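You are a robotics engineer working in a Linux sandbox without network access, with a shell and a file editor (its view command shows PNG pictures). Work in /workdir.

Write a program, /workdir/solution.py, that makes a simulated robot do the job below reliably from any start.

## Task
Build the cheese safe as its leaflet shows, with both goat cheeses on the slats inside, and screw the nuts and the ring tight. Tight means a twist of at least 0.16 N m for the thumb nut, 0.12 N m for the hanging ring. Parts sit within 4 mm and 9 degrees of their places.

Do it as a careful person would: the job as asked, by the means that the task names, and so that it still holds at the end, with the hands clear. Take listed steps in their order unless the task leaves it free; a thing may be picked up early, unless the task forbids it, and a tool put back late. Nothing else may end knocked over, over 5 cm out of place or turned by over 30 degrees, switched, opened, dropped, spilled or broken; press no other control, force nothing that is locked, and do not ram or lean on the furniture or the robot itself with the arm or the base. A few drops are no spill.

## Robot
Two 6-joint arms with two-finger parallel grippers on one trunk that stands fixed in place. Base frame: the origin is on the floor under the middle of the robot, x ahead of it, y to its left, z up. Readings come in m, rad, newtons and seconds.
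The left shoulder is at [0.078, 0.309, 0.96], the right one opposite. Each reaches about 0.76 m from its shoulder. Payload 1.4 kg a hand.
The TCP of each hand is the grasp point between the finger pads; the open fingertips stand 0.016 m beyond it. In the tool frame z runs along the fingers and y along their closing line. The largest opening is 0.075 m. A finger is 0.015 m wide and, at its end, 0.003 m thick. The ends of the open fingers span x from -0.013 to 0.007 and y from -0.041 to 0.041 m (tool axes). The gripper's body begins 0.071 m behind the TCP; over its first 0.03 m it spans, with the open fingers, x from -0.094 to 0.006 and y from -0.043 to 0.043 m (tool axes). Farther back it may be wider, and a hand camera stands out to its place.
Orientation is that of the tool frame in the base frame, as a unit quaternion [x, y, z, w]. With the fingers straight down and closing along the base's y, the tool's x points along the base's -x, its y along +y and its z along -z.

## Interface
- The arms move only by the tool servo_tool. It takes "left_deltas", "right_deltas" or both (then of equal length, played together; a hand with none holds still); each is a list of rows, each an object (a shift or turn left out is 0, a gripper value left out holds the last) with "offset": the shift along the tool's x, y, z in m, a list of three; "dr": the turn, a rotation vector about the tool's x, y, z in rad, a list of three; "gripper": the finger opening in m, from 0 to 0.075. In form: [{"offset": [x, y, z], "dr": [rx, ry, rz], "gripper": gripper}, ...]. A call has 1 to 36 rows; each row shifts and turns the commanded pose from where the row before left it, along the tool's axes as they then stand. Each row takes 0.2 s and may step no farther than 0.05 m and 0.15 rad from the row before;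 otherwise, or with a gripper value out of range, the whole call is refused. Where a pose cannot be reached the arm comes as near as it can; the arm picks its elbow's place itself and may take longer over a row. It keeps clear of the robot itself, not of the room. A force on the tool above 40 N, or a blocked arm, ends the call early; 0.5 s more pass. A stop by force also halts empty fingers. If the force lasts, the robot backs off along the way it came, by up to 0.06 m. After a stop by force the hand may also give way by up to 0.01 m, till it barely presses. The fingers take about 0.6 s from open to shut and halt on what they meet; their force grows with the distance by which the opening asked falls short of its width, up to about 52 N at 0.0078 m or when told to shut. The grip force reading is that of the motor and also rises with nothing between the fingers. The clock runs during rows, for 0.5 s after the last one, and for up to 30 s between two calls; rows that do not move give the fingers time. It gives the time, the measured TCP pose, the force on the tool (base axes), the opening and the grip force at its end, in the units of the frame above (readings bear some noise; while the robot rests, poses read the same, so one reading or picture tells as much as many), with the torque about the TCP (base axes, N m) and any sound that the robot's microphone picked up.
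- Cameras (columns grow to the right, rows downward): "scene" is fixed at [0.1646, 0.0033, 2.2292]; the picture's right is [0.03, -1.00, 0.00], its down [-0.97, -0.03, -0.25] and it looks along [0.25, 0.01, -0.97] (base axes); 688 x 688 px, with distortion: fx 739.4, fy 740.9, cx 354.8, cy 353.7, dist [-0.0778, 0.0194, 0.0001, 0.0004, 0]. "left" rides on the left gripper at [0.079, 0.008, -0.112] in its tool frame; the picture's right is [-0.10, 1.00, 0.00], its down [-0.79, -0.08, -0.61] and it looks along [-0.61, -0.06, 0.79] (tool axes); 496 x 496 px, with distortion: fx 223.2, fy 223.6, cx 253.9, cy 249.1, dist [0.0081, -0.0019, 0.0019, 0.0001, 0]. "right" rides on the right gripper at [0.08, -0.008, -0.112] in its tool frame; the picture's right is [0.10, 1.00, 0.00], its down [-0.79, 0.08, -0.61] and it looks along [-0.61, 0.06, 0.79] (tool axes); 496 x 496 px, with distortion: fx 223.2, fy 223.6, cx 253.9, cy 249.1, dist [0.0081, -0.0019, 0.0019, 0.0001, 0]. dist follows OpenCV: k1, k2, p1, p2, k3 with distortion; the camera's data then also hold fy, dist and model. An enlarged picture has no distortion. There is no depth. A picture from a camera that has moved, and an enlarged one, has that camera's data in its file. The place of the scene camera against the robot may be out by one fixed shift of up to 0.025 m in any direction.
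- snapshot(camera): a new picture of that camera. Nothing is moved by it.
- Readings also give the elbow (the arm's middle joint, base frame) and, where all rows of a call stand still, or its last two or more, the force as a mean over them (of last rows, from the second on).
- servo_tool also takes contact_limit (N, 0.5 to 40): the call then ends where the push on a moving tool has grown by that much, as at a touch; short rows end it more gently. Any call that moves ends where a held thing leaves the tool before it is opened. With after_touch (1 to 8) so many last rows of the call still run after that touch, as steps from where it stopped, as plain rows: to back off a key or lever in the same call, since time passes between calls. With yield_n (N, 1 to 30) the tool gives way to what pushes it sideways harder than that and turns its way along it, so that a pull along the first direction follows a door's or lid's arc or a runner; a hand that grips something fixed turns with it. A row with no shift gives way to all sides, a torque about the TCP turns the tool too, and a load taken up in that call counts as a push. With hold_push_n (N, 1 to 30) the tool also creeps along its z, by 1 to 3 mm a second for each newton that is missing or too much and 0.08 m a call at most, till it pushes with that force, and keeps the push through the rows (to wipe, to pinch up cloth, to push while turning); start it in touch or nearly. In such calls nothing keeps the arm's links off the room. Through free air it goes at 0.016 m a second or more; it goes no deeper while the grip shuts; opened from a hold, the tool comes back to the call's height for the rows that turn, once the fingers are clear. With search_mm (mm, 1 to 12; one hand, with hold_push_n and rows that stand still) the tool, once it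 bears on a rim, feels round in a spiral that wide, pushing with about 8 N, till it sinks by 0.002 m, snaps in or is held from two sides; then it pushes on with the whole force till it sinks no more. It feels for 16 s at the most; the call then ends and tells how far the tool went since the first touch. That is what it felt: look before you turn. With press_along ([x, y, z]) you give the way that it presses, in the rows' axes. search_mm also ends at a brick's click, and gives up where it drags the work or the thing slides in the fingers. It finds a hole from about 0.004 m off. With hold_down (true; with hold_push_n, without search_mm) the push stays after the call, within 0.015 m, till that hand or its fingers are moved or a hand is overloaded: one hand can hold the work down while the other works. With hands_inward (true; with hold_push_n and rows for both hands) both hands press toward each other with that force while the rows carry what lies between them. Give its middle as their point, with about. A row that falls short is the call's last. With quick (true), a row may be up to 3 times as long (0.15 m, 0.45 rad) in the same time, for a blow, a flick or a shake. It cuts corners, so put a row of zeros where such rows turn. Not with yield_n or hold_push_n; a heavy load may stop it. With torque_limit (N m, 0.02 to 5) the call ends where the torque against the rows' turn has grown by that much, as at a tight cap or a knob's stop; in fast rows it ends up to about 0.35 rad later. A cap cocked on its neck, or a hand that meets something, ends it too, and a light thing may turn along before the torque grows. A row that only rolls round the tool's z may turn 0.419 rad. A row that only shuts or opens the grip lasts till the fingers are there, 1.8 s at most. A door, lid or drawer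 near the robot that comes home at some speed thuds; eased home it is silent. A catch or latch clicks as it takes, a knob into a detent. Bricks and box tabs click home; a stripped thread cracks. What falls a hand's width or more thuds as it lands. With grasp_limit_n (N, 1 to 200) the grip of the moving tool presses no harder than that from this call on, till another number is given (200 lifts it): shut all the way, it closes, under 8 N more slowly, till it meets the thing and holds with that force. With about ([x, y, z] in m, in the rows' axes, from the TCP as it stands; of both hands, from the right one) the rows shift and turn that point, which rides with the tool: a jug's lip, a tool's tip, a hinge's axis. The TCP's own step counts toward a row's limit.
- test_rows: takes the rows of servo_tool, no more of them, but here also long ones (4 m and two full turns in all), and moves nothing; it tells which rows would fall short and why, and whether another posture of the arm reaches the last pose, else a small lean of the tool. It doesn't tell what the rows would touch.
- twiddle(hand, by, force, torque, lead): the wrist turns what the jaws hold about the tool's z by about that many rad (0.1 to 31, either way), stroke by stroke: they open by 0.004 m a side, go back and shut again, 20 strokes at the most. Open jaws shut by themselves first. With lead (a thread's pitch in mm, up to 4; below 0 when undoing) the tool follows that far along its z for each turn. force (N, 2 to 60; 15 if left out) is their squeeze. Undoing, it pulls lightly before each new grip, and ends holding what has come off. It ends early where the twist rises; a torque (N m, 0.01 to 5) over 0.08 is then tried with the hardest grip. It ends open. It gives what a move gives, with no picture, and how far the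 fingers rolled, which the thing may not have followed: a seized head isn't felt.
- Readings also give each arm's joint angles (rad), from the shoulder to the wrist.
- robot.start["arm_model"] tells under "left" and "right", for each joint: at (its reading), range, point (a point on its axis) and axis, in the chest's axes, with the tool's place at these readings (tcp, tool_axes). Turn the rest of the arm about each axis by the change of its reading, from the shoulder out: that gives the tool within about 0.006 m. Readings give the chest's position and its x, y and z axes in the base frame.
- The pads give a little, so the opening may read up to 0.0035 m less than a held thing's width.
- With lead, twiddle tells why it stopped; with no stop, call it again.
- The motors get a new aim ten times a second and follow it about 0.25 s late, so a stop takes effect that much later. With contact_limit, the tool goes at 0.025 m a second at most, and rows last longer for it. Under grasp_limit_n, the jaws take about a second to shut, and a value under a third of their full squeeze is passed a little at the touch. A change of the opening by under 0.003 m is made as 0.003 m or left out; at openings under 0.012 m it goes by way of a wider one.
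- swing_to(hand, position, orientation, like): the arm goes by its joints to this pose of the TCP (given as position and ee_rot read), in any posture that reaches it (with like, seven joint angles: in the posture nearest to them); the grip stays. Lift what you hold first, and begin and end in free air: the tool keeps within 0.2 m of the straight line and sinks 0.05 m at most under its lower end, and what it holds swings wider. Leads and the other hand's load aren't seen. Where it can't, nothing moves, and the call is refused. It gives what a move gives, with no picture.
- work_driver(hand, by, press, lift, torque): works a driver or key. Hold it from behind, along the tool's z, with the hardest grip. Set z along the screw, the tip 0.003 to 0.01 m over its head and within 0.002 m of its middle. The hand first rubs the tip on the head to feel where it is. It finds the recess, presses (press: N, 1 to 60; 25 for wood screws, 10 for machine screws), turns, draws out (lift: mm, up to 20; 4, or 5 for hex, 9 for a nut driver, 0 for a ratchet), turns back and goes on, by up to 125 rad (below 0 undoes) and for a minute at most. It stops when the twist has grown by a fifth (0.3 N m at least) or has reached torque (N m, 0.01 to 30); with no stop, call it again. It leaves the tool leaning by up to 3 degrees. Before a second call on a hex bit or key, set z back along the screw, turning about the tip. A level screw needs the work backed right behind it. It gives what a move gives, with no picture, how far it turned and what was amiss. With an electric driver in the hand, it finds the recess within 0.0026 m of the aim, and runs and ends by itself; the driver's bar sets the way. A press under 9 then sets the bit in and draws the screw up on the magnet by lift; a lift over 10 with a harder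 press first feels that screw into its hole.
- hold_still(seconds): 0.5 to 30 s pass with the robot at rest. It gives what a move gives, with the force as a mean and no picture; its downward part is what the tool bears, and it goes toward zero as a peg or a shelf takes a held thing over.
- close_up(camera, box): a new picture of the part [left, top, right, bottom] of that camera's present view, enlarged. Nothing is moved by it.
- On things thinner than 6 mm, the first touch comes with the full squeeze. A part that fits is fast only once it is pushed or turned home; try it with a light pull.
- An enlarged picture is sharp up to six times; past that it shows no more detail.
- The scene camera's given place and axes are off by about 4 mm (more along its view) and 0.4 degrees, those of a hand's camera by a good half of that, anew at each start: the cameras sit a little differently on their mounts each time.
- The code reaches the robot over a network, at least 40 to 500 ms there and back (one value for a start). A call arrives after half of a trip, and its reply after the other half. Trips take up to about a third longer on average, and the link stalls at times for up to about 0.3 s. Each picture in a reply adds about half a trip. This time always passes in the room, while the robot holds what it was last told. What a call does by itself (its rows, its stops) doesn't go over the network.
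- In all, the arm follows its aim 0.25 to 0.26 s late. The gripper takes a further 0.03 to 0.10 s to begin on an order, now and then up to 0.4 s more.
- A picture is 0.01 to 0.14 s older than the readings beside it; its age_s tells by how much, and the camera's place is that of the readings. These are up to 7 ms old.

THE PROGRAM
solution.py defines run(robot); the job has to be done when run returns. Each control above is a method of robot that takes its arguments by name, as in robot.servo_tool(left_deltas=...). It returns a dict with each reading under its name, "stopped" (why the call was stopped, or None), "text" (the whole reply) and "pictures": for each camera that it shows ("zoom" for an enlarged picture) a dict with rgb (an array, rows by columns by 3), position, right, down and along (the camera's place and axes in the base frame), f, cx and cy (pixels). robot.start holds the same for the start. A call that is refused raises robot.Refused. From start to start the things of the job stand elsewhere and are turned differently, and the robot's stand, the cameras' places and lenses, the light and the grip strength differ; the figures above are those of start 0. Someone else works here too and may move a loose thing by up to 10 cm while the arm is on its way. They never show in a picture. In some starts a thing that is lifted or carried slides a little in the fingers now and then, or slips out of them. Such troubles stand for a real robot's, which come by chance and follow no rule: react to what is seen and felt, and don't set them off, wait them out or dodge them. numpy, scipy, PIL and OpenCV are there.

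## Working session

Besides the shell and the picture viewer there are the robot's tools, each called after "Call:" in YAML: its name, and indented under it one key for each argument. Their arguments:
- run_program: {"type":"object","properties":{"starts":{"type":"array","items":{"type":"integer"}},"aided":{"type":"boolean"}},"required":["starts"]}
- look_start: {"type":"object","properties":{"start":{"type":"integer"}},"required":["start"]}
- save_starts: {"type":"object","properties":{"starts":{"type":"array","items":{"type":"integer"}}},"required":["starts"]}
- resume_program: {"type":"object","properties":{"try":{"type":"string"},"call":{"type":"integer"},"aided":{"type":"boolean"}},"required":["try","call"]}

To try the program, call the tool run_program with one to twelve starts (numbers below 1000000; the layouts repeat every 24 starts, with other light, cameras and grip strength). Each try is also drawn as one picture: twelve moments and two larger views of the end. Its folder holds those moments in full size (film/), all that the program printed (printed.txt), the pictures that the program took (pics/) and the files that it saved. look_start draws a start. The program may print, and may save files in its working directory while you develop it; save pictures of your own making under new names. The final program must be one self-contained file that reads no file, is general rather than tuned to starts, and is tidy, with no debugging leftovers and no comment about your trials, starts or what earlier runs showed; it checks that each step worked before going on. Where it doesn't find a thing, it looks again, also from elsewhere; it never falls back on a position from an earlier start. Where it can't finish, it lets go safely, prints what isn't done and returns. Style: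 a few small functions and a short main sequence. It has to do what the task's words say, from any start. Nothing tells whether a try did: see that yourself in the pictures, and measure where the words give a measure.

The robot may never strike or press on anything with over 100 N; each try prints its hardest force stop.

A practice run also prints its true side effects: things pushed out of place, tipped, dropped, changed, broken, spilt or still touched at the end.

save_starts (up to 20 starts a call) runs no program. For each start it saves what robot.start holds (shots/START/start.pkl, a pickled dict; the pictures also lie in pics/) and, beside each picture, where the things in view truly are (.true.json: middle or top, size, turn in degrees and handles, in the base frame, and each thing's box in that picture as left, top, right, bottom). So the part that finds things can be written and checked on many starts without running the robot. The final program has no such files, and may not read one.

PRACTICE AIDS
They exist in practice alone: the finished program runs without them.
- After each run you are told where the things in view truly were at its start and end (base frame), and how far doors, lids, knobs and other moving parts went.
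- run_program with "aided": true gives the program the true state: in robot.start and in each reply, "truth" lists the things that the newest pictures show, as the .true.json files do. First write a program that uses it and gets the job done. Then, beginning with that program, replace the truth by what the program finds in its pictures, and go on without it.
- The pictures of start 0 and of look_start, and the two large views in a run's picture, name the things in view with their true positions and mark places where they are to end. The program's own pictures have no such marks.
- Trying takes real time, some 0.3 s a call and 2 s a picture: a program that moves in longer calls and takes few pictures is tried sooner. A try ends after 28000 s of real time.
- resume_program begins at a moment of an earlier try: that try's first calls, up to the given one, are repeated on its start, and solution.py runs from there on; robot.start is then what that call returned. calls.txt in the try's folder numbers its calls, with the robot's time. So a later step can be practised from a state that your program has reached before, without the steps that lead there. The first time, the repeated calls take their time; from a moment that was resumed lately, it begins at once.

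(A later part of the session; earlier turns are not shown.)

```bash
cd /workdir; cat src/d_arm.py src/f_ways.py src/j_carry.py
```

```text
# ---------------------------------------------------------------- arms

JOINT_LOW, JOINT_HIGH = vec(-2.4, -1.2, 0.42, -1.48, -1.42, -1.99), vec(2.4, 2.0, 2.9, 1.48, 1.42, 1.99)
JOINT_AXES = (2, 1, 1, 1, 0, 2)
JOINT_SHIFTS = [(0, 0, 0), (0.02, 0, 0), (0, 0, 0.264), (-0.06, 0, 0.245), (0, 0, 0.074), (0, 0, 0)]
WRIST_TO_TCP = vec(0.044, 0, 0.1663)
LINK_MASSES = vec(0, 0, 0.9, 0.5, 0.6, 0.8)
# Each joint may read wrong by a fixed angle, by a share of its angle, by its load and by its play.
# All the same, the TCP's place is read about right where the tool points down before the shoulder.
ARM_DOUBT = np.r_[vec(0.6, 1.3, 1.1, 3, 1.4, 2.8) * DEG, np.repeat(vec(0.45, 0.25, 0.13), 6) * DEG, vec(2.5, 2.5, 2.5) * MM]
PLAY, MIDDLE_POSTURE, UPRIGHT_POSTURE = np.arange(18, 24), vec(0, 0.6, 1.3, 0.8, 0, 0), vec(0, 0.52, 1.69, 0.93, 0, 0)


def joint_frames(shoulder, q):
    """The frames behind the six joints, and the tool's; q may be a stack of postures."""
    frames, T = [], pose(shoulder)
    for angle, axis, shift in zip(np.moveaxis(q, -1, 0), JOINT_AXES, JOINT_SHIFTS):
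        step, a, b = np.tile(pose(shift), (*np.shape(angle), 1, 1)), (axis + 1) % 3, (axis + 2) % 3
        step[..., a, a] = step[..., b, b] = np.cos(angle)
        step[..., b, a], step[..., a, b] = np.sin(angle), -np.sin(angle)
        frames.append(T := T @ step)
    return frames + [T @ pose(WRIST_TO_TCP)]


def joint_angles(shoulder, T):
    """The posture for each tool pose; where it is too far, the elbow comes out straight."""
    x, y, z = np.moveaxis(T[..., :3, 3] - T[..., :3, :3] @ WRIST_TO_TCP - shoulder, -1, 0)
    swivel = np.arctan2(y, x)
    c, s = np.cos(swivel)[..., None], np.sin(swivel)[..., None]
    ahead, aside = c * T[..., 0, :3] + s * T[..., 1, :3], c * T[..., 1, :3] - s * T[..., 0, :3]
    pitch = np.arctan2(ahead[..., 2], T[..., 2, 2])
    out, up = np.hypot(x, y) - 0.02 - 0.074 * np.sin(pitch), z - 0.074 * np.cos(pitch)
    upper, fore = 0.264, np.hypot(0.06, 0.245)
    bend = np.arccos(np.clip((out ** 2 + up ** 2 - upper ** 2 - fore ** 2) / (2 * upper * fore), -1, 1))
    lift, elbow = np.arctan2(out, up) - np.arctan2(fore * np.sin(bend), upper + fore * np.cos(bend)), bend + np.arctan2(0.06, 0.245)
    return np.stack([swivel, lift, elbow, wrap(pitch - lift - elbow), -np.arcsin(np.clip(aside[..., 2], -1, 1)),
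                     np.arctan2(aside[..., 0], aside[..., 1])], -1)


def leeway(q):
    """How far a posture is from the nearest end of a joint; below zero it can't be taken. A stretched elbow adds little reach."""
    return np.minimum((q - JOINT_LOW) * (1, 1, 0.6, 1, 1, 1), JOINT_HIGH - q).min(-1)


def heading_pose(p, heading, pitch):
    """The tool at p, leaning by pitch from straight down towards the heading."""
    return pose(p, rotation(heading * EZ) @ rotation((np.pi - pitch) * EY))


class Arm(Frame):
    """One arm. As a frame it is the true pose of the tool, which the filter tells from the read one."""

    def __init__(self, robot, name, belief):
        super().__init__(np.eye(4))
        self.robot, self.name, self.belief = robot, name, belief
        self.side = 1 if name == "left" else -1
        self.mount, self.errors, self.read_q = vec(0.06, 0.3 * self.side, 0.96), np.zeros(len(ARM_DOUBT)), None
        axes, levers, terms = self.error_terms(UPRIGHT_POSTURE)
        self.shoulder_terms = np.c_[-np.cross(axes, levers).T @ terms[:, :PLAY[0]], np.zeros((3, 6)), np.eye(3)]
        self.hand, self.held = Body("robot", np.eye(4), self, hand_shape(75)), None
        self.links = [Body("robot", np.eye(4), shape=shape) for shape in LINKS]
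        self.bodies, self.park, self.width = self.links + [self.hand], vec(1.7 * self.side, -0.1, 1.55, 1.2, 0, 0), None
        belief.add(self, ARM_DOUBT)
        self.read(robot.start)
        self.aim, self.errand, self.mishaps = self.reading, None, []
        self.camera = belief.add(Camera(robot, name, self), spread(2.2, 0.25))

    @property
    def parked(self):
        return np.abs(self.q - self.park).max() < 0.2

    @property
    def has_lost(self):
        return self.held is not None and self.gap < max(self.width - 6 * MM, 2 * MM)

    def tool(self, q):
        return joint_frames(self.shoulder, q)[-1]

    def posture(self, T):
        return joint_angles(self.shoulder, T)

    def error_terms(self, q):
        """The joints' axes, their levers to the TCP, and how the joints' errors follow from the filter's entries."""
        frames = joint_frames(self.mount, q)
        axes, places = np.array([T[:3, k] for T, k in zip(frames, JOINT_AXES)]), np.array([T[:3, 3] for T in frames[:6]])
        masses = np.r_[places[:5], [carry(frames[6], (-0.035, 0, -0.1))]]
        loads = [np.cross(LINK_MASSES[k:] @ (masses[k:] - places[k]), -9.81 * EZ) @ axes[k] for k in range(6)]
        return axes, frames[6][:3, 3] - places, np.hstack([np.eye(6), np.diag(q - MIDDLE_POSTURE), np.diag(loads), np.eye(6, 9)])

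    def read(self, reply):
        self.gap, self.force = reply[self.name + "_finger_gap"], vec(*reply.get(self.name + "_mean force", reply[self.name + "_wrist_force"]))
        self.twist = reply[self.name + "_wrist_torque"][2]
        self.hand.shape = hand_shape(round(self.gap / MM))
        self.locate(pose(reply[self.name + "_position"], Rotation.from_quat(reply[self.name + "_ee_rot"]).as_matrix()))

    def locate(self, reading):
        """Takes in a new reading of the tool's pose. What was known of the joints' play fades as they move."""
        q = joint_angles(self.mount, reading)
        if self.read_q is not None:
            travel = np.abs(q - self.read_q)
            keep = np.exp(-(travel + 0.2 * travel.sum()) / 0.1)
            self.belief.fade(self.index[PLAY], keep, ARM_DOUBT[PLAY])
            self.errors = self.errors.copy()
            self.errors[PLAY] *= keep
        self.reading, self.read_q, self.terms = reading, q, self.error_terms(q)
        self.nudge(0)

    def nudge(self, step):
        axes, levers, terms = self.terms
        self.errors = self.errors + step
        self.q, self.shoulder = self.read_q + terms @ self.errors, self.mount + self.shoulder_terms @ self.errors
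        frames = joint_frames(self.shoulder, self.q)
        self.local, back = frames[-1], frames[-1][:3, :3].T
        self.gain = np.r_[back @ (np.cross(axes, levers).T @ terms + self.shoulder_terms), back @ axes.T @ terms]
        for link, T in zip(self.links, frames[1:4]):
            link.local = T

    def rows(self, postures, speed=1.0, since=None):
        """Rows that take the true tool through these postures, from where the rows before have left its aim."""
        rows, last_q = [], self.q if since is None else since
        for q in postures:
            tools = self.tool(np.linspace(last_q, q, 7))
            lengths = np.array([np.linalg.norm(difference(A, B).reshape(2, 3), axis=1) for A, B in zip(tools, tools[1:])])
            for true_q in np.linspace(last_q, q, int((lengths.max(0) * 6 / (0.04, 0.125)).max() / speed) + 2)[1:]:
                goal = joint_frames(self.mount, true_q - self.error_terms(true_q)[2] @ self.errors)[-1]
                step, self.aim = difference(self.aim, goal), goal
                count = int((np.linalg.norm(step.reshape(2, 3), axis=1) / (0.049, 0.148)).max()) + 1
                rows += [dict(offset=(step[:3] @ rotation(step[3:] * k / count) / count).tolist(), dr=(step[3:] / count).tolist()) for k in range(count)]
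            last_q = q
        return rows

    def line(self, goal, start=None, spacing=0.02):
        """Postures along the straight line to a tool pose."""
        start = self.T if start is None else start
        shift, twist = np.linalg.norm(difference(start, goal).reshape(2, 3), axis=1)
        shares = np.linspace(0, 1, int(max(shift / spacing, twist / 0.12)) + 2)[1:]
        return self.posture(np.array([between(start, goal, share) for share in shares]))


# ---------------------------------------------------------------- free ways

FAR = 0.03


def table_gaps(shape, poses):
    return (poses[..., 2, :3] @ shape.corners.T).min(-1) + poses[..., 2, 3] - TABLE_Z


def gaps(shape, poses, bodies):
    """For each pose of a shape: how near it comes to the bodies, up to FAR. The robot counts as 15 mm nearer."""
    result, middles, back = np.full(len(poses), FAR), poses[:, :3, :3] @ shape.middle + poses[:, :3, 3], inverse(poses)
    for body in bodies:
        T, extra = body.T, 15 * MM * (body.kind == "robot")
        off = np.abs(carry(inverse(T), middles) - body.shape.middle) - (body.shape.high - body.shape.low) / 2
        near = np.flatnonzero(np.linalg.norm(np.maximum(off, 0), axis=1) < shape.reach + FAR)
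        for some in np.array_split(near, len(near) // 100 + 1):
            D = (back[some] @ T).astype(np.float32)
            points = D[:, :3, :3] @ body.shape.skin.T.astype(np.float32) + D[:, :3, 3:]
            room = ((shape.high - shape.low) / 2 + FAR + extra).astype(np.float32)[:, None]
            which, number = np.nonzero((np.abs(points - shape.middle.astype(np.float32)[:, None]) < room).all(1))
            if len(which):
                np.minimum.at(result, some[which], shape.distance(points[which, :, number]) - extra)
    return result


def clearance(arm, postures, bodies, hand=None):
    """For each posture: how near the arm, its hand and its load come to the bodies and the table."""
    frames = joint_frames(arm.shoulder, postures)
    movers = [(hand or arm.hand.shape, frames[6]), (LINKS[1], frames[2]), (LINKS[2], frames[3])]
    if arm.held and not hand:
        movers.append((arm.held.shape, frames[6] @ arm.held.local))
    return np.min([np.minimum(gaps(shape, poses, bodies), table_gaps(shape, poses)) for shape, poses in movers], 0)


def is_free(cell, arm, first, last, ends, margin):
    """Whether the arm gets from one posture to another by this margin; near the route's ends it may pass more closely."""
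    postures = np.linspace(first, last, int(np.abs(last - first).max() / 0.035) + 3)
    places = arm.tool(postures)[:, :3, 3]
    need = np.min([np.minimum(margin, min(gap - MM, margin / 4) + 4 * margin * np.linalg.norm(places - end, axis=1)) for end, gap in ends], 0)
    if arm.held and cell.inset(places).min() < min(0.03, *(cell.inset(end) - MM for end, _ in ends)):
        return False
    return all((clearance(arm, postures[k::3], cell.obstacles(arm)) >= need[k::3]).all() for k in range(3))


def way_points(cell, arm, first, last):
    """Postures over both ends of a route, and others that lie more or less between them."""
    lifted = np.array([shifted(arm.tool(q), rise * EZ + back * unit((arm.shoulder - arm.tool(q)[:3, 3]) * (1, 1, 0)))
                       for q in (first, last) for rise, back in ((0.03, 0), (0.06, 0.01), (0.11, 0), (0.11, 0.06), (0.17, 0.1), (0.03, 0.08))])
    blends = first + RANDOM.uniform(0, 1, (60, 1)) * (last - first)
    noise = RANDOM.normal(size=(60, 3)) * (0.25, 0.35, 0.25) - (0, 0.35, 0)
    blends[:, :4] += np.c_[noise, -noise[:, 1:].sum(1)]
    postures = np.clip(np.r_[arm.posture(lifted), blends], JOINT_LOW + 0.05, JOINT_HIGH - 0.05)
    return postures[clearance(arm, postures, cell.obstacles(arm)) > np.where(np.arange(len(postures)) < len(lifted), 0.002, 0.02)]


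def cheapest_path(costs, sources, ends):
    """The cheapest chain of nodes from one of the sources to one of the ends."""
    totals, before, _ = dijkstra(np.where(np.isfinite(costs), costs + 1e-9, 0), indices=sources, return_predecessors=True, min_only=True)
    path = [min(ends, key=totals.__getitem__)]
    while before[path[0]] >= 0:
        path.insert(0, before[path[0]])
    return path if len(path) > 1 else None


def route(cell, arm, goal, margin=0.02):
    """Postures that lead to the goal clear of everything, or None."""
    nodes = np.array([arm.q, goal])
    ends = list(zip(arm.tool(nodes)[:, :3, 3], clearance(arm, nodes, cell.obstacles(arm))))
    if ends[1][1] < 0:
        return None
    if is_free(cell, arm, *nodes, ends, margin):
        return [goal]
    nodes = np.r_[nodes, way_points(cell, arm, *nodes)]
    places, checked = arm.tool(nodes)[:, :3, 3], set()
    costs = np.abs(nodes - nodes[:, None]).max(-1) + 4 * np.linalg.norm(places - places[:, None], axis=-1) + 0.15
    costs[0, 1] = np.inf
    while len(checked) < 250 and (path := cheapest_path(costs, [0], [1])):
        for a, b in zip(path, path[1:]):
            if (a, b) not in checked and not is_free(cell, arm, nodes[a], nodes[b], ends, margin):
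                costs[a, b] = np.inf
            checked.add((a, b))
            if costs[a, b] == np.inf:
                break
        else:
            return nodes[path[1:]]
    return route(cell, arm, goal, margin / 2) if margin > 0.006 else None


def hides(arm, posture, camera):
    """How much of the table an arm hides from a camera in this posture, and a little more the farther it is swung round."""
    frames, rays = joint_frames(arm.shoulder, posture), unit(RANDOM.uniform((0.18, -0.65, TABLE_Z), (0.7, 0.5, TABLE_Z), (20000, 3)) - camera.p)
    bodies = [Body("robot", frames[k], shape=shape) for k, shape in zip((1, 2, 3, 6), (*LINKS, arm.hand.shape))]
    return (cast(bodies, camera.p, rays)[2] >= 0).mean() + 0.02 * abs(posture[0])


def viewpoint(cell, arm, points, distance, across=None, shun=(), lowest=0.0):
    """A posture from which the arm's camera sees these points; across names a line of sight to differ from."""
    postures = np.r_[[arm.q], RANDOM.uniform(JOINT_LOW + 0.15, JOINT_HIGH - 0.15, (30000, 6)) * (0.6, 1, 1, 1, 0.8, 0.8)]
    tools = arm.tool(postures)
    cameras = tools @ arm.camera.local
    sight = points.mean(0) - cameras[:, :3, 3]
    x, y, z = np.einsum("ni,nij->jn", unit(sight), cameras[:, :3, :3])
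    cost = np.abs(np.linalg.norm(sight, axis=1) - distance) / 0.08 + 0.3 * np.abs(postures - arm.q).max(1)
    cost += np.where((z > 0) & (np.hypot(x * 0.7, y + 0.35) < 0.25) & (tools[:, 2, 3] > TABLE_Z + lowest), 0, np.inf)
    if across is None:
        cost += 2 * unit(sight)[:, 2]
    else:
        cost += 3 * (unit(sight * (1, 1, 0)) @ unit(across * (1, 1, 0))) ** 2 + 3 * np.abs(unit(sight)[:, 2] + 0.35)
    cost[0] -= 0.7
    best = np.argsort(cost)[:min(80, np.isfinite(cost).sum())]
    bodies = cell.obstacles(arm)
    best = best[clearance(arm, postures[best], bodies + list(shun)) > FAR - MM] if len(best) else best
    for number in best[:40]:
        origin = cameras[number, :3, 3]
        depth = cast(bodies, origin, unit(points - origin))[0]
        cost[number] += 8 * (depth < np.linalg.norm(points - origin, axis=1) - 0.02).mean()
    return postures[min(best[:40], key=cost.__getitem__)] if len(best) else None


# ---------------------------------------------------------------- taking, carrying and fitting parts

SEATS = dict(
    slat=[pose((0, y, 26.3 * MM)) for y in NOTCHES],
    cheese=[pose(vec(0, side * 33.4, 38.3) * MM) for side in SIGNS],
    post=[pose((corner * 78.1 + 20 * EZ) * MM, rotation((k + 2) * np.pi / 2 * EZ)) for k, corner in enumerate(CORNERS)],
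    panel=[turn(k * np.pi / 2 * EZ) @ pose(vec(0, 78.1, 20) * MM) for k in range(4)],
    roof=[pose(120 * MM * EZ)],
    nut=[pose((corner * 78.1 + 132 * EZ) * MM) for corner in CORNERS],
    ring=[pose(149 * MM * EZ)])
# How far over its seat a part first meets what guides it, and how well it has to be lined up there.
ENTRY = dict(slat=0.004, cheese=0.0, post=0.12, panel=0.1, roof=0.02, nut=0.008, ring=0.008)
# How far over its seat a part is brought before it is lined up.
ABOVE = dict(slat=0.022, cheese=0.02, post=0.14, panel=0.125, roof=0.04, nut=0.025, ring=0.025)
LEEWAY = dict(slat=spread((2.5, 1.2, 2.5), (3, 1.5, 0.8)), cheese=spread(2, 3), post=spread((1.3, 1.3, 2.5), (0.8, 0.8, 1.5)),
              panel=spread((1.3, 1, 2.5), (0.8, 0.6, 0.6)), roof=spread((1.3, 1.3, 2.5), (0.8, 0.8, 0.5)),
              nut=spread((0.6, 0.6, 1.5), (1.5, 1.5, 30)), ring=spread((0.6, 0.6, 1.5), (1.5, 1.5, 10)))
# The stretches of the way down (mm over the seat), and whether the part has to find an opening in them.
STRETCHES = dict(slat=[(8, -1, True)], cheese=[(5, 0, False)], post=[(124, 113, True), (113, 14, False), (14, 4, True), (4, -1, False)],
                 panel=[(104, 94, True), (94, 50, False), (50, -1, False)], roof=[(24, 13, True), (13, -1, False)])
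SQUEEZE = dict(cheese=4)


def line_up(cell, arm, wanted, look, leeway, tries=3):
    """Looks and corrects till the tool, or the part that it holds, is at the pose wanted."""
    for _ in range(tries):
        look()
        mover = arm.held or arm
        error = difference(mover.T, wanted())
        trace("line up", error / spread(1, 1))
        if (np.abs(error) < leeway).all():
            return True
        if np.linalg.norm(error[3:]) > 20 * DEG:
            raise Failed("a part has turned")
        cell.slide(arm, wanted() @ inverse(mover.T) @ arm.T)
    return False


def lift_of(cell, part):
    """How far a part has to go straight up to be free of the safe, or of the table."""
    height = table_gaps(part.shape, part.T)
    if np.abs(carry(inverse(cell.base.T), part.p)[:2]).max() > 0.1:
        return np.clip(2 * HOVER - height, 0, HOVER)
    return max(0, SEATS[part.kind][0][2, 3] + ABOVE[part.kind] - height)


def take(cell, leg):
    arm, part = leg.arm, leg.part
    hover = max(HOVER, carry(part.T, part.shape.corners)[:, 2].max() + 0.025 - (part.T @ leg.hold)[2, 3])
    look = functools.partial(cell.expect, [arm.camera], [part])
    cell.make_room(arm, [part.T @ leg.hold])
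    come_down(cell, arm, lambda: part.T @ leg.hold, hover, leg.gap, look, spread((5, 4, 8), 4))
    line_up(cell, arm, lambda: part.T @ leg.hold, look, spread(1.5, 2), 2)
    off = difference(part.T @ leg.hold, arm.T)
    if (np.abs(off) > spread(6, 8)).any():
        raise Failed(f"the hand does not get to the {part.kind}")
    cell.send({arm: [dict(gripper=0.0), {}]}, grasp_limit_n=SQUEEZE.get(part.kind, 200))
    if not leg.width - 5 * MM < arm.gap < leg.gap - 11 * MM:
        raise Failed(f"the fingers missed the {part.kind}")
    cell.belief.put(part, arm.T @ inverse(nudged(leg.hold, off * (1, 0, 1, 0, 1, 0))), arm, spread((2, 0.4, 2), (0.7, 1.5, 0.7)), arm.T[:3, :3])
    arm.held, arm.width, part.merit = part, leg.width, 2.0
    draw_back(cell, arm, lift_of(cell, part))


def way_out(cell, arm, tool, height):
    """The move that takes the hand up from a pose; where the arm is too short for that or its plate too near, at a slant or with a turn."""
    asides, best = [unit(way * (1, 1, 0)) for way in (-tool[:3, 2], arm.shoulder - tool[:3, 3], EX)], (-np.inf, None)
    for lean, aside, twist in itertools.product((0, 0.2, 0.5, 0.9), asides, (0, 0.25, -0.25)):
        move = shifted(turn(twist * EZ, tool[:3, 3]), height * (EZ + lean * aside))
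        way = arm.line(move @ tool, tool, 0.006)
        room = clearance(arm, way, cell.obstacles(arm)) if lean or twist else gaps(arm.hand.shape, arm.tool(way), cell.trunk)
        best = best_of([best, (min(leeway(way).min(), 0) + 50 * min(room.min() - MM, 0) + 20 * min(room[-1] - 4 * MM, 0), move)])
        if best[0] == 0:
            break
    return best[1]


def draw_back(cell, arm, height):
    cell.slide(arm, way_out(cell, arm, arm.T, height) @ arm.T)


def come_down(cell, arm, wanted, height, gap, look, leeway):
    """Brings the tool over the pose wanted, lines it up there, and lowers it."""
    arm.errand, arm.hand.shape = wanted(), hand_shape(round((gap or arm.gap) / MM))
    over = way_out(cell, arm, wanted(), height)
    cell.travel(arm, arm.posture(over @ wanted()), gap)
    line_up(cell, arm, lambda: over @ wanted() @ (arm.held.local if arm.held else np.eye(4)), look, leeway)
    cell.slide(arm, wanted())


def open_and_rise(cell, arm, part):
    """Opens the fingers a little and draws them up and away from a part."""
    cell.send({arm: [dict(gripper=min(arm.gap + 12 * MM, 0.075))]})
    draw_back(cell, arm, max(0.03, carry(part.T, part.shape.corners)[:, 2].max() + 0.03 - arm.p[2]))


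def let_go(cell, arm):
    part, arm.held = arm.held, None
    cell.belief.attach(part, None)
    open_and_rise(cell, arm, part)


def set_down(cell, arm, target):
    part = arm.held
    arm.errand = target @ inverse(part.local)
    look = functools.partial(cell.expect, [arm.camera, cell.scene], [part])
    cell.make_room(arm, [arm.errand])
    cell.travel(arm, arm.posture(shifted(arm.errand, 0.03 * EZ)))
    cell.jostle(part)
    look()
    if part.kind == "panel":
        lower(cell, arm, lambda rise: shifted(target, rise * EZ), look, 0.02, 0.008, True)
    tool = shifted(target, -1.5 * MM * EZ) @ inverse(part.local)
    cell.slide(arm, shifted(tool, -min(table_gaps(arm.hand.shape, tool) + MM, 0) * EZ), 0.3)
    let_go(cell, arm)
    if part.kind == "ring" and tilt_of(target) < 0.6:
        cell.belief.put(part, flat(*part.p[:2], yaw_of(part.T)), None, on_table(3, 10))
    else:
        fall = table_gaps(part.shape, part.T) - RACK_SLOTS[0][1] * MM * (part.kind == "panel")
        cell.belief.put(part, shifted(part.T, -fall * EZ), None, spread((2, 2, 1), (1, 1, 3)))
    part.merit = 2.0
    cell.expect([arm.camera], [part])


def empty_hands(cell):
    for arm in cell.arms:
        if arm.held:
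            set_down(cell, arm, held_leg(cell, arm, []).target)


def watch(cell, arm, target):
    """Brings the other hand's camera to a side view of a seat. Gives the cameras to look with, and the points to frame."""
    part, other = arm.held, cell.other(arm)
    points = np.r_[carry(part.T, part.shape.corners), carry(shifted(target, ENTRY[part.kind] / 2 * EZ), part.shape.corners)]
    below = Body("robot", target @ inverse(part.local), shape=arm.hand.shape)
    posture = viewpoint(cell, other, points[::max(len(points) // 40, 1)], 0.27, part.p - arm.camera.p, [below])
    if posture is None:
        return [arm.camera, cell.scene]
    cell.travel(other, posture)
    return [arm.camera, other.camera]


def offer(cell, arm, seat):
    """Carries the held part over its seat. Gives its pose at a height over the seat, and a way to look at it."""
    part, entry = arm.held, ENTRY[arm.held.kind]

    def over(rise):
        return shifted(cell.base.T @ seat, rise * EZ)

    def look():
        cell.expect(cameras, [part, cell.base], np.r_[carry(part.T, part.shape.corners), carry(over(entry - 0.04), part.shape.corners)])

    arm.errand = over(0) @ inverse(part.local)
    cell.make_room(arm, [over(rise) @ inverse(part.local) for rise in (0, entry)])
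    cell.travel(arm, arm.posture(over(ABOVE[part.kind]) @ inverse(part.local)))
    cell.jostle(part)
    part.merit = 2.0
    cameras = watch(cell, arm, over(0))
    line_up(cell, arm, lambda: over(ABOVE[part.kind]), look, spread(6, 3), 2)
    return over, look


def circling(first, last, radius):
    """Poses that sink from one to the other and circle a little meanwhile, so that a part slips off a rim."""
    shares = np.linspace(0, 1, 15)[1:]
    swings = radius * np.sin(np.pi * shares ** 1.5)[:, None] * np.c_[np.cos(14 * shares), np.sin(14 * shares), np.sin(9 * shares)]
    return [shifted(between(first, last, min(2.5 * share, 1)), swing * (1, 1, 0)) @ turn(5 * swing * EZ) for share, swing in zip(shares, swings)]


def lower(cell, arm, over, look, high, low, guided):
    """One stretch of the way down. Where the part catches on a rim, it is lifted, lined up and aimed more to the other side."""
    part, aside = arm.held, np.zeros(3)
    for attempt in range(6):
        if attempt or high > ENTRY[part.kind]:
            cell.slide(arm, shifted(over(high), aside) @ inverse(part.local))
            line_up(cell, arm, lambda: shifted(over(high), aside), look, LEEWAY[part.kind], 3)
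        if clearance(arm, arm.posture(over(low) @ inverse(part.local))[None], cell.obstacles(arm), arm.hand.shape)[0] < -3 * MM:
            raise Failed(f"the {part.kind} has turned too far between the fingers")
        if guided or attempt:
            way = circling(part.T, shifted(over(low), aside), (1.2 + 0.5 * attempt) * MM)
            cell.move(arm, arm.posture(np.array(way) @ inverse(part.local)))
        else:
            cell.slide(arm, over(low) @ inverse(part.local), 0.25)
        cell.jostle(part, cell.base)
        look()
        off = part.p - over(max(low, 0))[:3, 3]
        off[2] += 0.05 * abs(part.T[2, 0]) * (part.kind == "panel")
        trace("lowered", part.kind, low, difference(over(low), part.T) / spread(1, 1), arm.force)
        if off[2] < (1.5 * MM if part.kind == "slat" else 3.3 * MM if guided or low <= 0 or arm.force[2] > 4 else 5 * MM):
            return
        aside = np.clip(aside - np.clip(off, -1.3 * MM, 1.3 * MM), -2.5 * MM, 2.5 * MM) * (1, 1, 0)
    raise Failed(f"the {part.kind} does not go in")


def insert(cell, arm, seat):
    """Lowers the held part into its seat and lets it go."""
    part = arm.held
    over, look = offer(cell, arm, seat)
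    for high, low, guided in STRETCHES[part.kind]:
        lower(cell, arm, over, look, high * MM, low * MM, guided)
    let_go(cell, arm)
    cell.belief.put(part, over(0), cell.base, spread((1.5, 1.5, 0.7), (0.7, 0.7, 2)))


def seat_of(cell, part):
    """The number of the seat in which a part sits, or on whose thread it stands; None if there is none."""
    for number, seat in enumerate(SEATS[part.kind]):
        for same in SAME[part.kind]:
            off = difference(cell.base.T @ seat, part.T @ same)
            off[2] = max(off[2] - 6 * MM, 0) if part.kind in KNURL else off[2]
            off[0] *= 0.1 if part.kind == "panel" else 1
            off[5] *= part.kind not in ("cheese", *KNURL)
            if np.linalg.norm(off[:3]) < 3.5 * MM and np.linalg.norm(off[3:]) < 8 * DEG:
                return number
    return None


def note_seated(cell, part):
    """Tells whether a part is in a seat; if so, it rides with the base from now on. The grooves leave a panel just one place."""
    part.seat = seat_of(cell, part)
    cell.belief.attach(part, None if part.seat is None else cell.base)
    if part.kind == "panel" and part.seat is not None:
        cell.belief.put(part, cell.base.T @ SEATS["panel"][part.seat], cell.base, spread(1, 0.7))
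    return part.seat is not None


def open_seats(cell, kind):
    """The free seats of a kind that come next: the far ones first."""
    taken = [body.seat for body in cell.things if body.kind == kind]
    ahead = {k: (cell.base.T @ seat)[0, 3] for k, seat in enumerate(SEATS[kind]) if k not in taken}
    return [k for k in ahead if ahead[k] > max(ahead.values()) - 0.04]
```

```bash
cd /workdir; cat src/g_grips.py src/l_screw.py
```

```text
# ---------------------------------------------------------------- grips, and chains of them

def yaws(count, span=2 * np.pi):
    return np.array([turn(k * span / count * EZ) for k in range(count)])


def flipped(turns, axis, height):
    return np.r_[turns, turns @ turn(np.pi * unit(axis), height * MM * EZ)]


# The turns that leave each part as it is.
SAME = dict(slat=yaws(2), cheese=flipped(yaws(24), EX, 15.7), post=flipped(yaws(1), EX + EY, 50), panel=flipped(yaws(2), EX, 49.5),
            roof=yaws(4), nut=yaws(24), ring=yaws(2))
# Where each part is pinched: x and z of the spot, closing line, width, how far past the TCP the spot lies (mm), and a cost.
PINCHES = dict(
    slat=[(x, z, EY, 12, 11, (x / 28) ** 2 + (z - 9) / 5) for x in (-46, -22, 0, 22, 46) for z in (9, 11, 12.5)],
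    cheese=[(0, z, EY, 56, 5, (z - 17) / 10) for z in (17, 22)],
    post=[(0, z, side * EY, 26, 9, cost) for z, cost in ((3, 1.5), (12, 0), (26, 0), (50, 0.5), (74, 0), (88, 0), (97, 1.5)) for side in SIGNS],
    peg=[(0, z, EY, 34, depth, (z - 86) / 8 + (depth - 8) / 4) for z in (86, 91, 95) for depth in (8, 11)],
    panel=[(x, 91, EY, 6, 7, abs(x) / 80) for x in (-42, -20, 0, 20, 42)],
    roof=[(0, z, R[:3, 1], 36, 9, (z - 23) / 10) for z in (23, 25.5) for R in yaws(6, np.pi / 2)],
    nut=[(0, z, EY, 24, 11.5, abs(z - 9.5) / 4) for z in (4, 9.5, 11, 12.5)],
    ring=[(0, z, axis, 26, 11, 0.3) for z in (5, 7.5) for axis in (EX, EY)] + [(0, 30, EX, 35.5, depth, 0.5) for depth in (8, 13)]
    + [(0, 42, EY, 6, 5, 0)])
REST_TURNS = dict(post=range(0, 360, 30), ring=range(0, 360, 45), slat=range(0, 180, 20), roof=range(0, 90, 30))
HOVER = 0.04


@functools.cache
def grips(kind):
    """The tool poses, in the part's frame, that hold it without the hand touching it elsewhere."""
    found = []
    for x, z, axis, width, depth, cost in PINCHES[kind]:
        upright = pose(vec(x, 0, z) * MM, np.array([np.cross(EZ, axis), axis, -EZ]).T)
        tools = np.array([upright @ turn(angle * EY) @ pose(-depth * MM * EZ) for angle in np.arange(0, 360, 3.75 if kind in ("nut", "peg") else 7.5) * DEG])
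        clear = gaps(hand_shape(round(width) + 6), tools, [Body(kind, np.eye(4))]) > 1.5 * MM
        found += [(tool, width * MM, cost) for tool in tools[clear]]
    return SimpleNamespace(**dict(zip(("tools", "widths", "costs"), map(np.array, zip(*found)))))


def tightness(room, scale):
    return np.where(room > 0.15 * scale, 3 * np.exp(-np.maximum(room, 0) / scale), np.inf)


def upward(T):
    """The way up from a place; close to the robot's plate it leans away from that."""
    return EZ + EX * np.interp(T[0, 3], (0.2, 0.3), (0.6, 0)) * (T[2, 3] < TABLE_Z + 0.06)


def grips_on(cell, part):
    """The grips to reckon with: all of them, or the one in which a hand has the part."""
    if part.parent in cell.arms:
        return SimpleNamespace(tools=inverse(part.local)[None], widths=vec(part.parent.width), costs=vec(0))
    return grips(part.kind)


class Spot:
    """A pose at which a part is taken or left, with the cost of each grip there, by arm and equal turn."""

    def __init__(self, cell, part, T, rise=HOVER, after=None, turns=None, pinches=None):
        self.cell, self.part, self.T, self.after, self.checked = cell, part, T, after or self, False
        self.grips = pinches or grips_on(cell, part)
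        self.tools = (T @ (SAME[part.kind] if turns is None else turns))[:, None] @ self.grips.tools
        self.postures = np.array([arm.posture(self.tools) for arm in cell.arms])
        self.lifted = np.array([arm.posture(shifted(self.tools, rise * upward(T))) for arm in cell.arms])
        self.dislike = np.array([self.grips.costs / 2 + 0.5 * (1 + self.tools[..., 2, 2]) + self.ill_luck(arm) for arm in cell.arms])
        self.costs = self.dislike + tightness(np.minimum(leeway(self.postures), leeway(self.lifted)), 0.1)
        self.costs[[part.parent is cell.other(arm) for arm in cell.arms]] = np.inf
        self.rough = self.costs + tightness(table_gaps(hand_shape(40), self.tools), 4 * MM)

    @property
    def cost(self):
        return (self.costs if self.checked else self.rough).min(1)

    def ill_luck(self, arm):
        """Counts against tool poses like those at which something has gone wrong."""
        return sum(2 * np.exp(-np.square((self.tools - tool) * (2, 2, 2, 25)).sum((-1, -2))) for tool in arm.mishaps)

    def check(self, things=None):
        """Adds what it costs to pass close by the other things."""
        if self.checked:
            return self
        others = [body for body in things or self.cell.things if body is not self.part] + self.cell.trunk
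        self.costs[~np.isfinite(self.rough)], self.checked = np.inf, True
        for (number, arm), width in itertools.product(enumerate(self.cell.arms), np.unique(self.grips.widths)):
            some = np.isfinite(self.costs[number]) & (self.grips.widths == width)
            if some.any():
                hand = hand_shape(round(width / MM) + 12)
                room = np.minimum(*(clearance(arm, postures[number][some], others, hand) for postures in (self.postures, self.lifted)))
                self.costs[number][some] += tightness(room, 4 * MM)
        return self


def free_places(cell, part, count=10):
    """Places on the table with room for the part, spread out, and outside the ground that is kept free."""
    half = (part.shape.high - part.shape.low)[:2] / 2
    grid = np.array([(x, y, TABLE_Z) for x in np.arange(0.25, 0.62, 0.02) for y in np.arange(-0.54, 0.55, 0.02)])
    taken = np.vstack([carry(body.T, body.shape.skin[::3]) for body in cell.things + cell.kept_free if body is not part])
    room, inset = cKDTree(taken[:, :2]).query(grid[:, :2])[0], cell.inset(grid)
    merit = np.minimum(room - np.linalg.norm(half), 0.07) + 0.4 * np.minimum(inset, 0.1) - 0.12 * grid[:, 0] - 0.03 * np.abs(grid[:, 1])
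    merit[(room < 0.025 + half.min()) | (inset < 0.04 + half.max())] = -np.inf
    places = []
    while len(places) < count and merit.max() > -np.inf:
        places.append(grid[merit.argmax()])
        merit[np.linalg.norm(grid - places[-1], axis=1) < 0.075] = -np.inf
    return places


def rest_spots(cell, part, drop=0.0, sideways=False):
    """Where a part may be let go, that far over the table, to be taken anew. A ring that is let go at a slant settles upright."""
    others = [body for body in cell.things + cell.kept_free if body is not part]
    if part.kind == "panel":
        panels = [body for body in others if body.kind == "panel"]
        return [Spot(cell, part, shifted(T, drop * EZ)) for T in cell.slots if gaps(part.shape, T[None], panels)[0] > 0.01]
    rests = [(resting(part.kind), yaw) for yaw in REST_TURNS.get(part.kind, [0])]
    if sideways and part.kind in ("post", "cheese", "nut"):
        rests += [(resting(part.kind, np.pi / 2 * EY), yaw) for yaw in range(0, 360, 45)]
    spots = []
    for place, (rest, yaw) in itertools.product(free_places(cell, part), rests):
        frame = flat(*place[:2], yaw * DEG, TABLE_Z + drop)
        if gaps(part.shape, (frame @ rest)[None], others)[0] < 0.015:
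            continue
        spots.append(Spot(cell, part, frame @ rest))
        if part.kind == "ring":
            upright = spots[-1]
            spots += [Spot(cell, part, frame @ resting("ring", slant * DEG * EX), after=upright) for slant in (-18, -25)]
            spots += [Spot(cell, part, frame @ LOOKS["ring"][1][0][0])]
    return spots


def cheapest_chain(sources, rests, goals, direct=True):
    """The cheapest chain of spots from a source to a goal, with one grip from each to the next."""
    spots, first, last = sources + rests + goals, len(sources), len(sources) + len(rests)
    arrive, leave = (np.array([spot.cost.ravel() for spot in some]) for some in (spots, [spot.after for spot in spots]))
    costs = np.array([(row + arrive).min(1) + 3 for row in leave])
    while True:
        costs[:, :first] = costs[last:] = np.inf
        costs[:first, last:] += 0 if direct else np.inf
        path = cheapest_path(costs, range(first), range(last, len(spots)))
        unchecked = [k for k in path or () if not (spots[k].checked and spots[k].after.checked) and (direct or k < last)]
        if not unchecked:
            return ([spots[k] for k in path], costs[path[:-1], path[1:]].sum()) if path else (None, np.inf)
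        for k in unchecked:
            spots[k].check()
            spots[k].after.check()
            arrive[k], leave[k] = spots[k].cost.ravel(), spots[k].after.cost.ravel()
            costs[k], costs[:, k] = (leave[k] + arrive).min(1) + 3, (leave + arrive[k]).min(1) + 3


def first_leg(cell, parts, ends, direct=True):
    """The next carry that brings one of the parts nearer to one of the end spots, or there if one grip does."""
    sources = [Spot(cell, part, part.T) for part in parts]
    chain, cost = cheapest_chain(sources, [], ends) if direct else (None, np.inf)
    if cost > 9.5:
        overturned = all(part.kind == "nut" and tilt_of(part.T) > 1 for part in parts)
        chain, cost = cheapest_chain(sources, rest_spots(cell, parts[0], sideways=overturned), ends, direct)
    return chain and leg_between(cell, *chain[:2], ends)


def leg_between(cell, source, target, ends):
    """The arm, hold and final pose with which a part best goes from one spot to another."""
    costs = source.cost + target.cost
    number, grip = np.unravel_index(costs.argmin(), costs.shape)
    here, there = (spot.tools[spot.costs[number, :, grip].argmin(), grip] for spot in (source, target))
    hold, width = inverse(source.part.T) @ here, source.grips.widths[grip]
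    trace("leg", source.part.kind, cell.arms[number].name, target in ends, round(costs.min(), 1), "pitch", *(round(np.arccos(min(1, -T[2, 2])) / DEG) for T in (here, there)))
    return SimpleNamespace(part=source.part, arm=cell.arms[number], hold=hold, width=width, gap=min(width + 15 * MM, 0.075),
                           target=there @ inverse(hold), goal=ends.index(target) if target in ends else None, cost=costs.min())


def held_leg(cell, arm, ends):
    """The carry for a part that is in the hand already: to one of the end spots if its hold allows, or else to a rest."""
    for drop, sideways in ((0, False), (0.004, False), (0, True), (0.012, True), (0.025, True)):
        spots = [spot.check() for some in (ends, rest_spots(cell, arm.held, drop, sideways)) for spot in sorted(some, key=lambda spot: spot.cost.min())[:25]]
        if any(spot.cost.min() < np.inf for spot in spots):
            target = min(spots, key=lambda spot: spot.cost.min() + 4 * (spot not in ends))
            there = target.tools[target.costs[cell.arms.index(arm), :, 0].argmin(), 0]
            trace("held leg", arm.held.kind, arm.name, round(target.cost.min(), 1), target in ends, drop)
            return SimpleNamespace(part=arm.held, arm=arm, target=there @ arm.held.local, goal=ends.index(target) if target in ends else None)
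    raise Failed(f"no place for the {arm.held.kind}")

# ---------------------------------------------------------------- screwing

LEAD = MM / (2 * np.pi)
HEADINGS = 48
# The width across which a part is turned, and the turn after which it can be taken in the same way again.
KNURL = dict(nut=(24 * MM, 1e-6), ring=(35.5 * MM, np.pi / 2))
# The twist at which a stroke ends (N m), and the squeeze under which the pads slip on a nut at about that twist (N).
TIGHT, SLIPPING_GRIP = 0.3, 40


def turning_room(cell, part, T):
    """The spot of a part on its thread, and by arm, heading and grip how far the tool can turn clockwise there."""
    spot = Spot(cell, part, T, 0.008, turns=yaws(HEADINGS))
    spot.check()
    free = spot.costs - spot.dislike < 2.2
    return spot, (np.cumprod([np.roll(free, k, 1) for k in range(HEADINGS)], 0).sum(0) - 1) * 2 * np.pi / HEADINGS


def seat_spot(cell, part, T):
    """The spot at a seat. On a thread, grips count for more the farther they can turn."""
    if part.kind not in KNURL:
        return Spot(cell, part, T, ABOVE[part.kind])
    spot = Spot(cell, part, T, ABOVE[part.kind], turns=yaws(HEADINGS))
    spot.check()
    room = turning_room(cell, part, T)[1]
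    spot.costs += 4 * np.exp(-room / 1.2) + np.where(room < 0.5, np.inf, 0)
    return spot


def axis_of(cell, part):
    return cell.base.T @ pose((inverse(cell.base.T) @ part.T)[:3, 3])


def swing(cell, arm, axis, tool, angle, speed=1.0, gap=None, **options):
    """Turns the tool clockwise about an upright axis, sinking as the thread does. Tells why it was stopped."""
    shares = np.linspace(0, 1, int(abs(angle) / (0.122 * speed)) + 2)[1:]
    tools = [shifted(turn(-share * angle * EZ, axis[:3, 3]) @ tool, -share * angle * LEAD * EZ) for share in shares]
    return cell.send({arm: [dict(gripper=gap)] * (gap is not None) + arm.rows(arm.posture(np.array(tools))) + [{}, {}]}, **options)


def plan_strokes(cell, part):
    """The arm, the first hold and the span of the longest stroke; an arm that is near has the advantage."""
    axis, (width, period) = axis_of(cell, part), KNURL[part.kind]
    spot, room = turning_room(cell, part, axis)
    near = np.array([np.linalg.norm(arm.p - part.p) < 0.07 for arm in cell.arms])[:, None, None]
    worth = np.minimum(room, 3.6) + 0.01 * room - 0.6 * spot.dislike + 0.5 * near
    usable = np.isclose(spot.grips.widths, width) & (room > period + 0.3)
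    if not usable.any():
        raise Failed(f"no room to turn the {part.kind}")
    number, heading, grip = np.unravel_index(np.where(usable, worth, -np.inf).argmax(), room.shape)
    arm, tool = cell.arms[number], spot.tools[heading, grip]
    trace("strokes", arm.name, room[number, heading, grip] / DEG, "pitch", np.arccos(min(1, -tool[2, 2])) / DEG)
    span = room[number, heading, grip]
    return SimpleNamespace(part=part, arm=arm, hold=inverse(axis) @ tool, span=span, period=period * (1 + (span > 2 * period + 0.05)),
                           gap=width + 13 * MM, done=None)


def reach_back(cell, plan):
    """Brings the open fingers round the part, as far back in the stroke as they can take it."""
    arm, part = plan.arm, plan.part

    def skip():
        closing = inverse(part.T) @ axis_of(cell, part) @ plan.hold
        return np.arctan2(-closing[0, 1], closing[1, 1]) % plan.period

    def look():
        cell.expect([arm.camera], [part, cell.base], carry(part.T, part.shape.middle + 0.035 * np.array(CORNERS)))

    def wanted():
        return axis_of(cell, part) @ turn(-(done + wrap(skip() - done, plan.period)) * EZ) @ plan.hold

    done = skip()
    if plan.done is None:
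        cell.make_room(arm, [axis_of(cell, part) @ turn(-share * plan.span * EZ) @ plan.hold for share in (0, 0.3, 0.7, 1)])
        come_down(cell, arm, wanted, 0.6 * part.shape.high[2] + 0.016, plan.gap, look, spread(3, 3))
    elif swing(cell, arm, axis_of(cell, part), axis_of(cell, part) @ turn(-plan.done * EZ) @ plan.hold, done - plan.done, gap=plan.gap):
        raise Failed(f"the {arm.name} arm was stopped")
    cell.jostle(cell.base)
    line_up(cell, arm, wanted, look, spread(1.3, 3), 2)
    plan.done = done


def stroke(cell, plan, force, speed, most=np.inf, **options):
    """Grips the part and turns it by one stroke. Gives the angle, and whether the twist stopped it."""
    arm, part = plan.arm, plan.part
    reach_back(cell, plan)
    cell.send({arm: [dict(gripper=0.0)]}, grasp_limit_n=force)
    if arm.gap < 3 * MM:
        raise Failed(f"the fingers missed the {part.kind}")
    gap, before, axis, angle = arm.gap, arm.T, axis_of(cell, part), min(plan.span - plan.done, most)
    stopped = swing(cell, arm, axis, axis @ turn(-plan.done * EZ) @ plan.hold, angle, speed, **options)
    angle += wrap(-yaw_of(arm.T @ inverse(before)) - angle + 1.5) - 1.5
    plan.done += angle
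    note_turned(cell, arm, part, angle)
    trace("stroke", part.kind, force, angle / DEG, "twist", arm.twist, "height", height_of(part) * 1e3, "turns", part.turns, (stopped or "")[:30])
    return angle, bool(stopped) and arm.gap > gap - 4 * MM


def height_of(part):
    """How far a part on its thread stands over its seat."""
    return part.local[2, 3] - SEATS[part.kind][part.seat][2, 3]


def note_turned(cell, arm, part, angle):
    """Lets the part follow the stroke. A ring that is not held by its rim lies flat between the fingers."""
    part.turns += angle / (2 * np.pi)
    sink, slip = np.clip(height_of(part), 0, max(angle, 0) * LEAD), 0
    if part.kind == "ring" and arm.gap < 28 * MM:
        closing = (inverse(part.T) @ arm.T)[:2, 1]
        slip = wrap(np.arctan2(-closing[0], closing[1]) + angle, np.pi)
    cell.belief.relabel(part, pose(-sink * EZ, rotation((slip - angle) * EZ)))
    cell.belief.loosen(part, spread((0.15, 0.15, 0.4), (0.2, 0.2, 3)))


def start_thread(cell, arm, seat):
    """Sets the held part on its thread, gives it a first turn and lets it go."""
    part = arm.held
    over, look = offer(cell, arm, seat)
    lower(cell, arm, over, look, 11 * MM, 5 * MM, True)
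    tool = over(5 * MM) @ inverse(part.local)
    way = arm.posture(np.array([turn(-angle * EZ, over(0)[:3, 3]) @ tool for angle in np.arange(0, 3.6, 0.1)]))
    others = [body for body in cell.things if body is not part] + cell.trunk
    free = (leeway(way) > 0.08) & (clearance(arm, way, others, arm.hand.shape) > MM)
    cell.make_room(arm, np.r_[[tool], arm.tool(way[free])])
    angle = 0.1 * max(np.cumprod(free).sum() - 1, 0)
    swing(cell, arm, over(0), tool, angle)
    trace("started", angle / DEG)
    let_go(cell, arm)
    cell.belief.put(part, over(6 * MM) @ turn(-angle * EZ), cell.base, spread((0.7, 0.7, 1), (1, 1, 4)))
    part.turns = angle / (2 * np.pi)


def screw_down(cell, part):
    """Runs a part down its thread with a light grip, then turns it with the hardest one till the twist stops it twice."""
    plan, stops, most = plan_strokes(cell, part), 0, part.turns + 9
    for _ in range(70):
        hard = stops or height_of(part) < 2.4 * MM or part.turns > 4.6
        angle, stopped = stroke(cell, plan, *((200, 0.6) if hard else (10, 1.0)), torque_limit=TIGHT)
        stops = (stops + 1 if angle < 12 * DEG else 1) if stopped else 0
        part.tight = stops >= 2 and height_of(part) < 2.8 * MM
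        if part.tight or stops > 4 or part.turns > most:
            break
    if part.tight and part.kind == "nut":
        stroke(cell, plan, SLIPPING_GRIP, 0.4, 30 * DEG)
    open_and_rise(cell, plan.arm, part)
    if not part.tight:
        raise Failed(f"the {part.kind} does not come tight")
```

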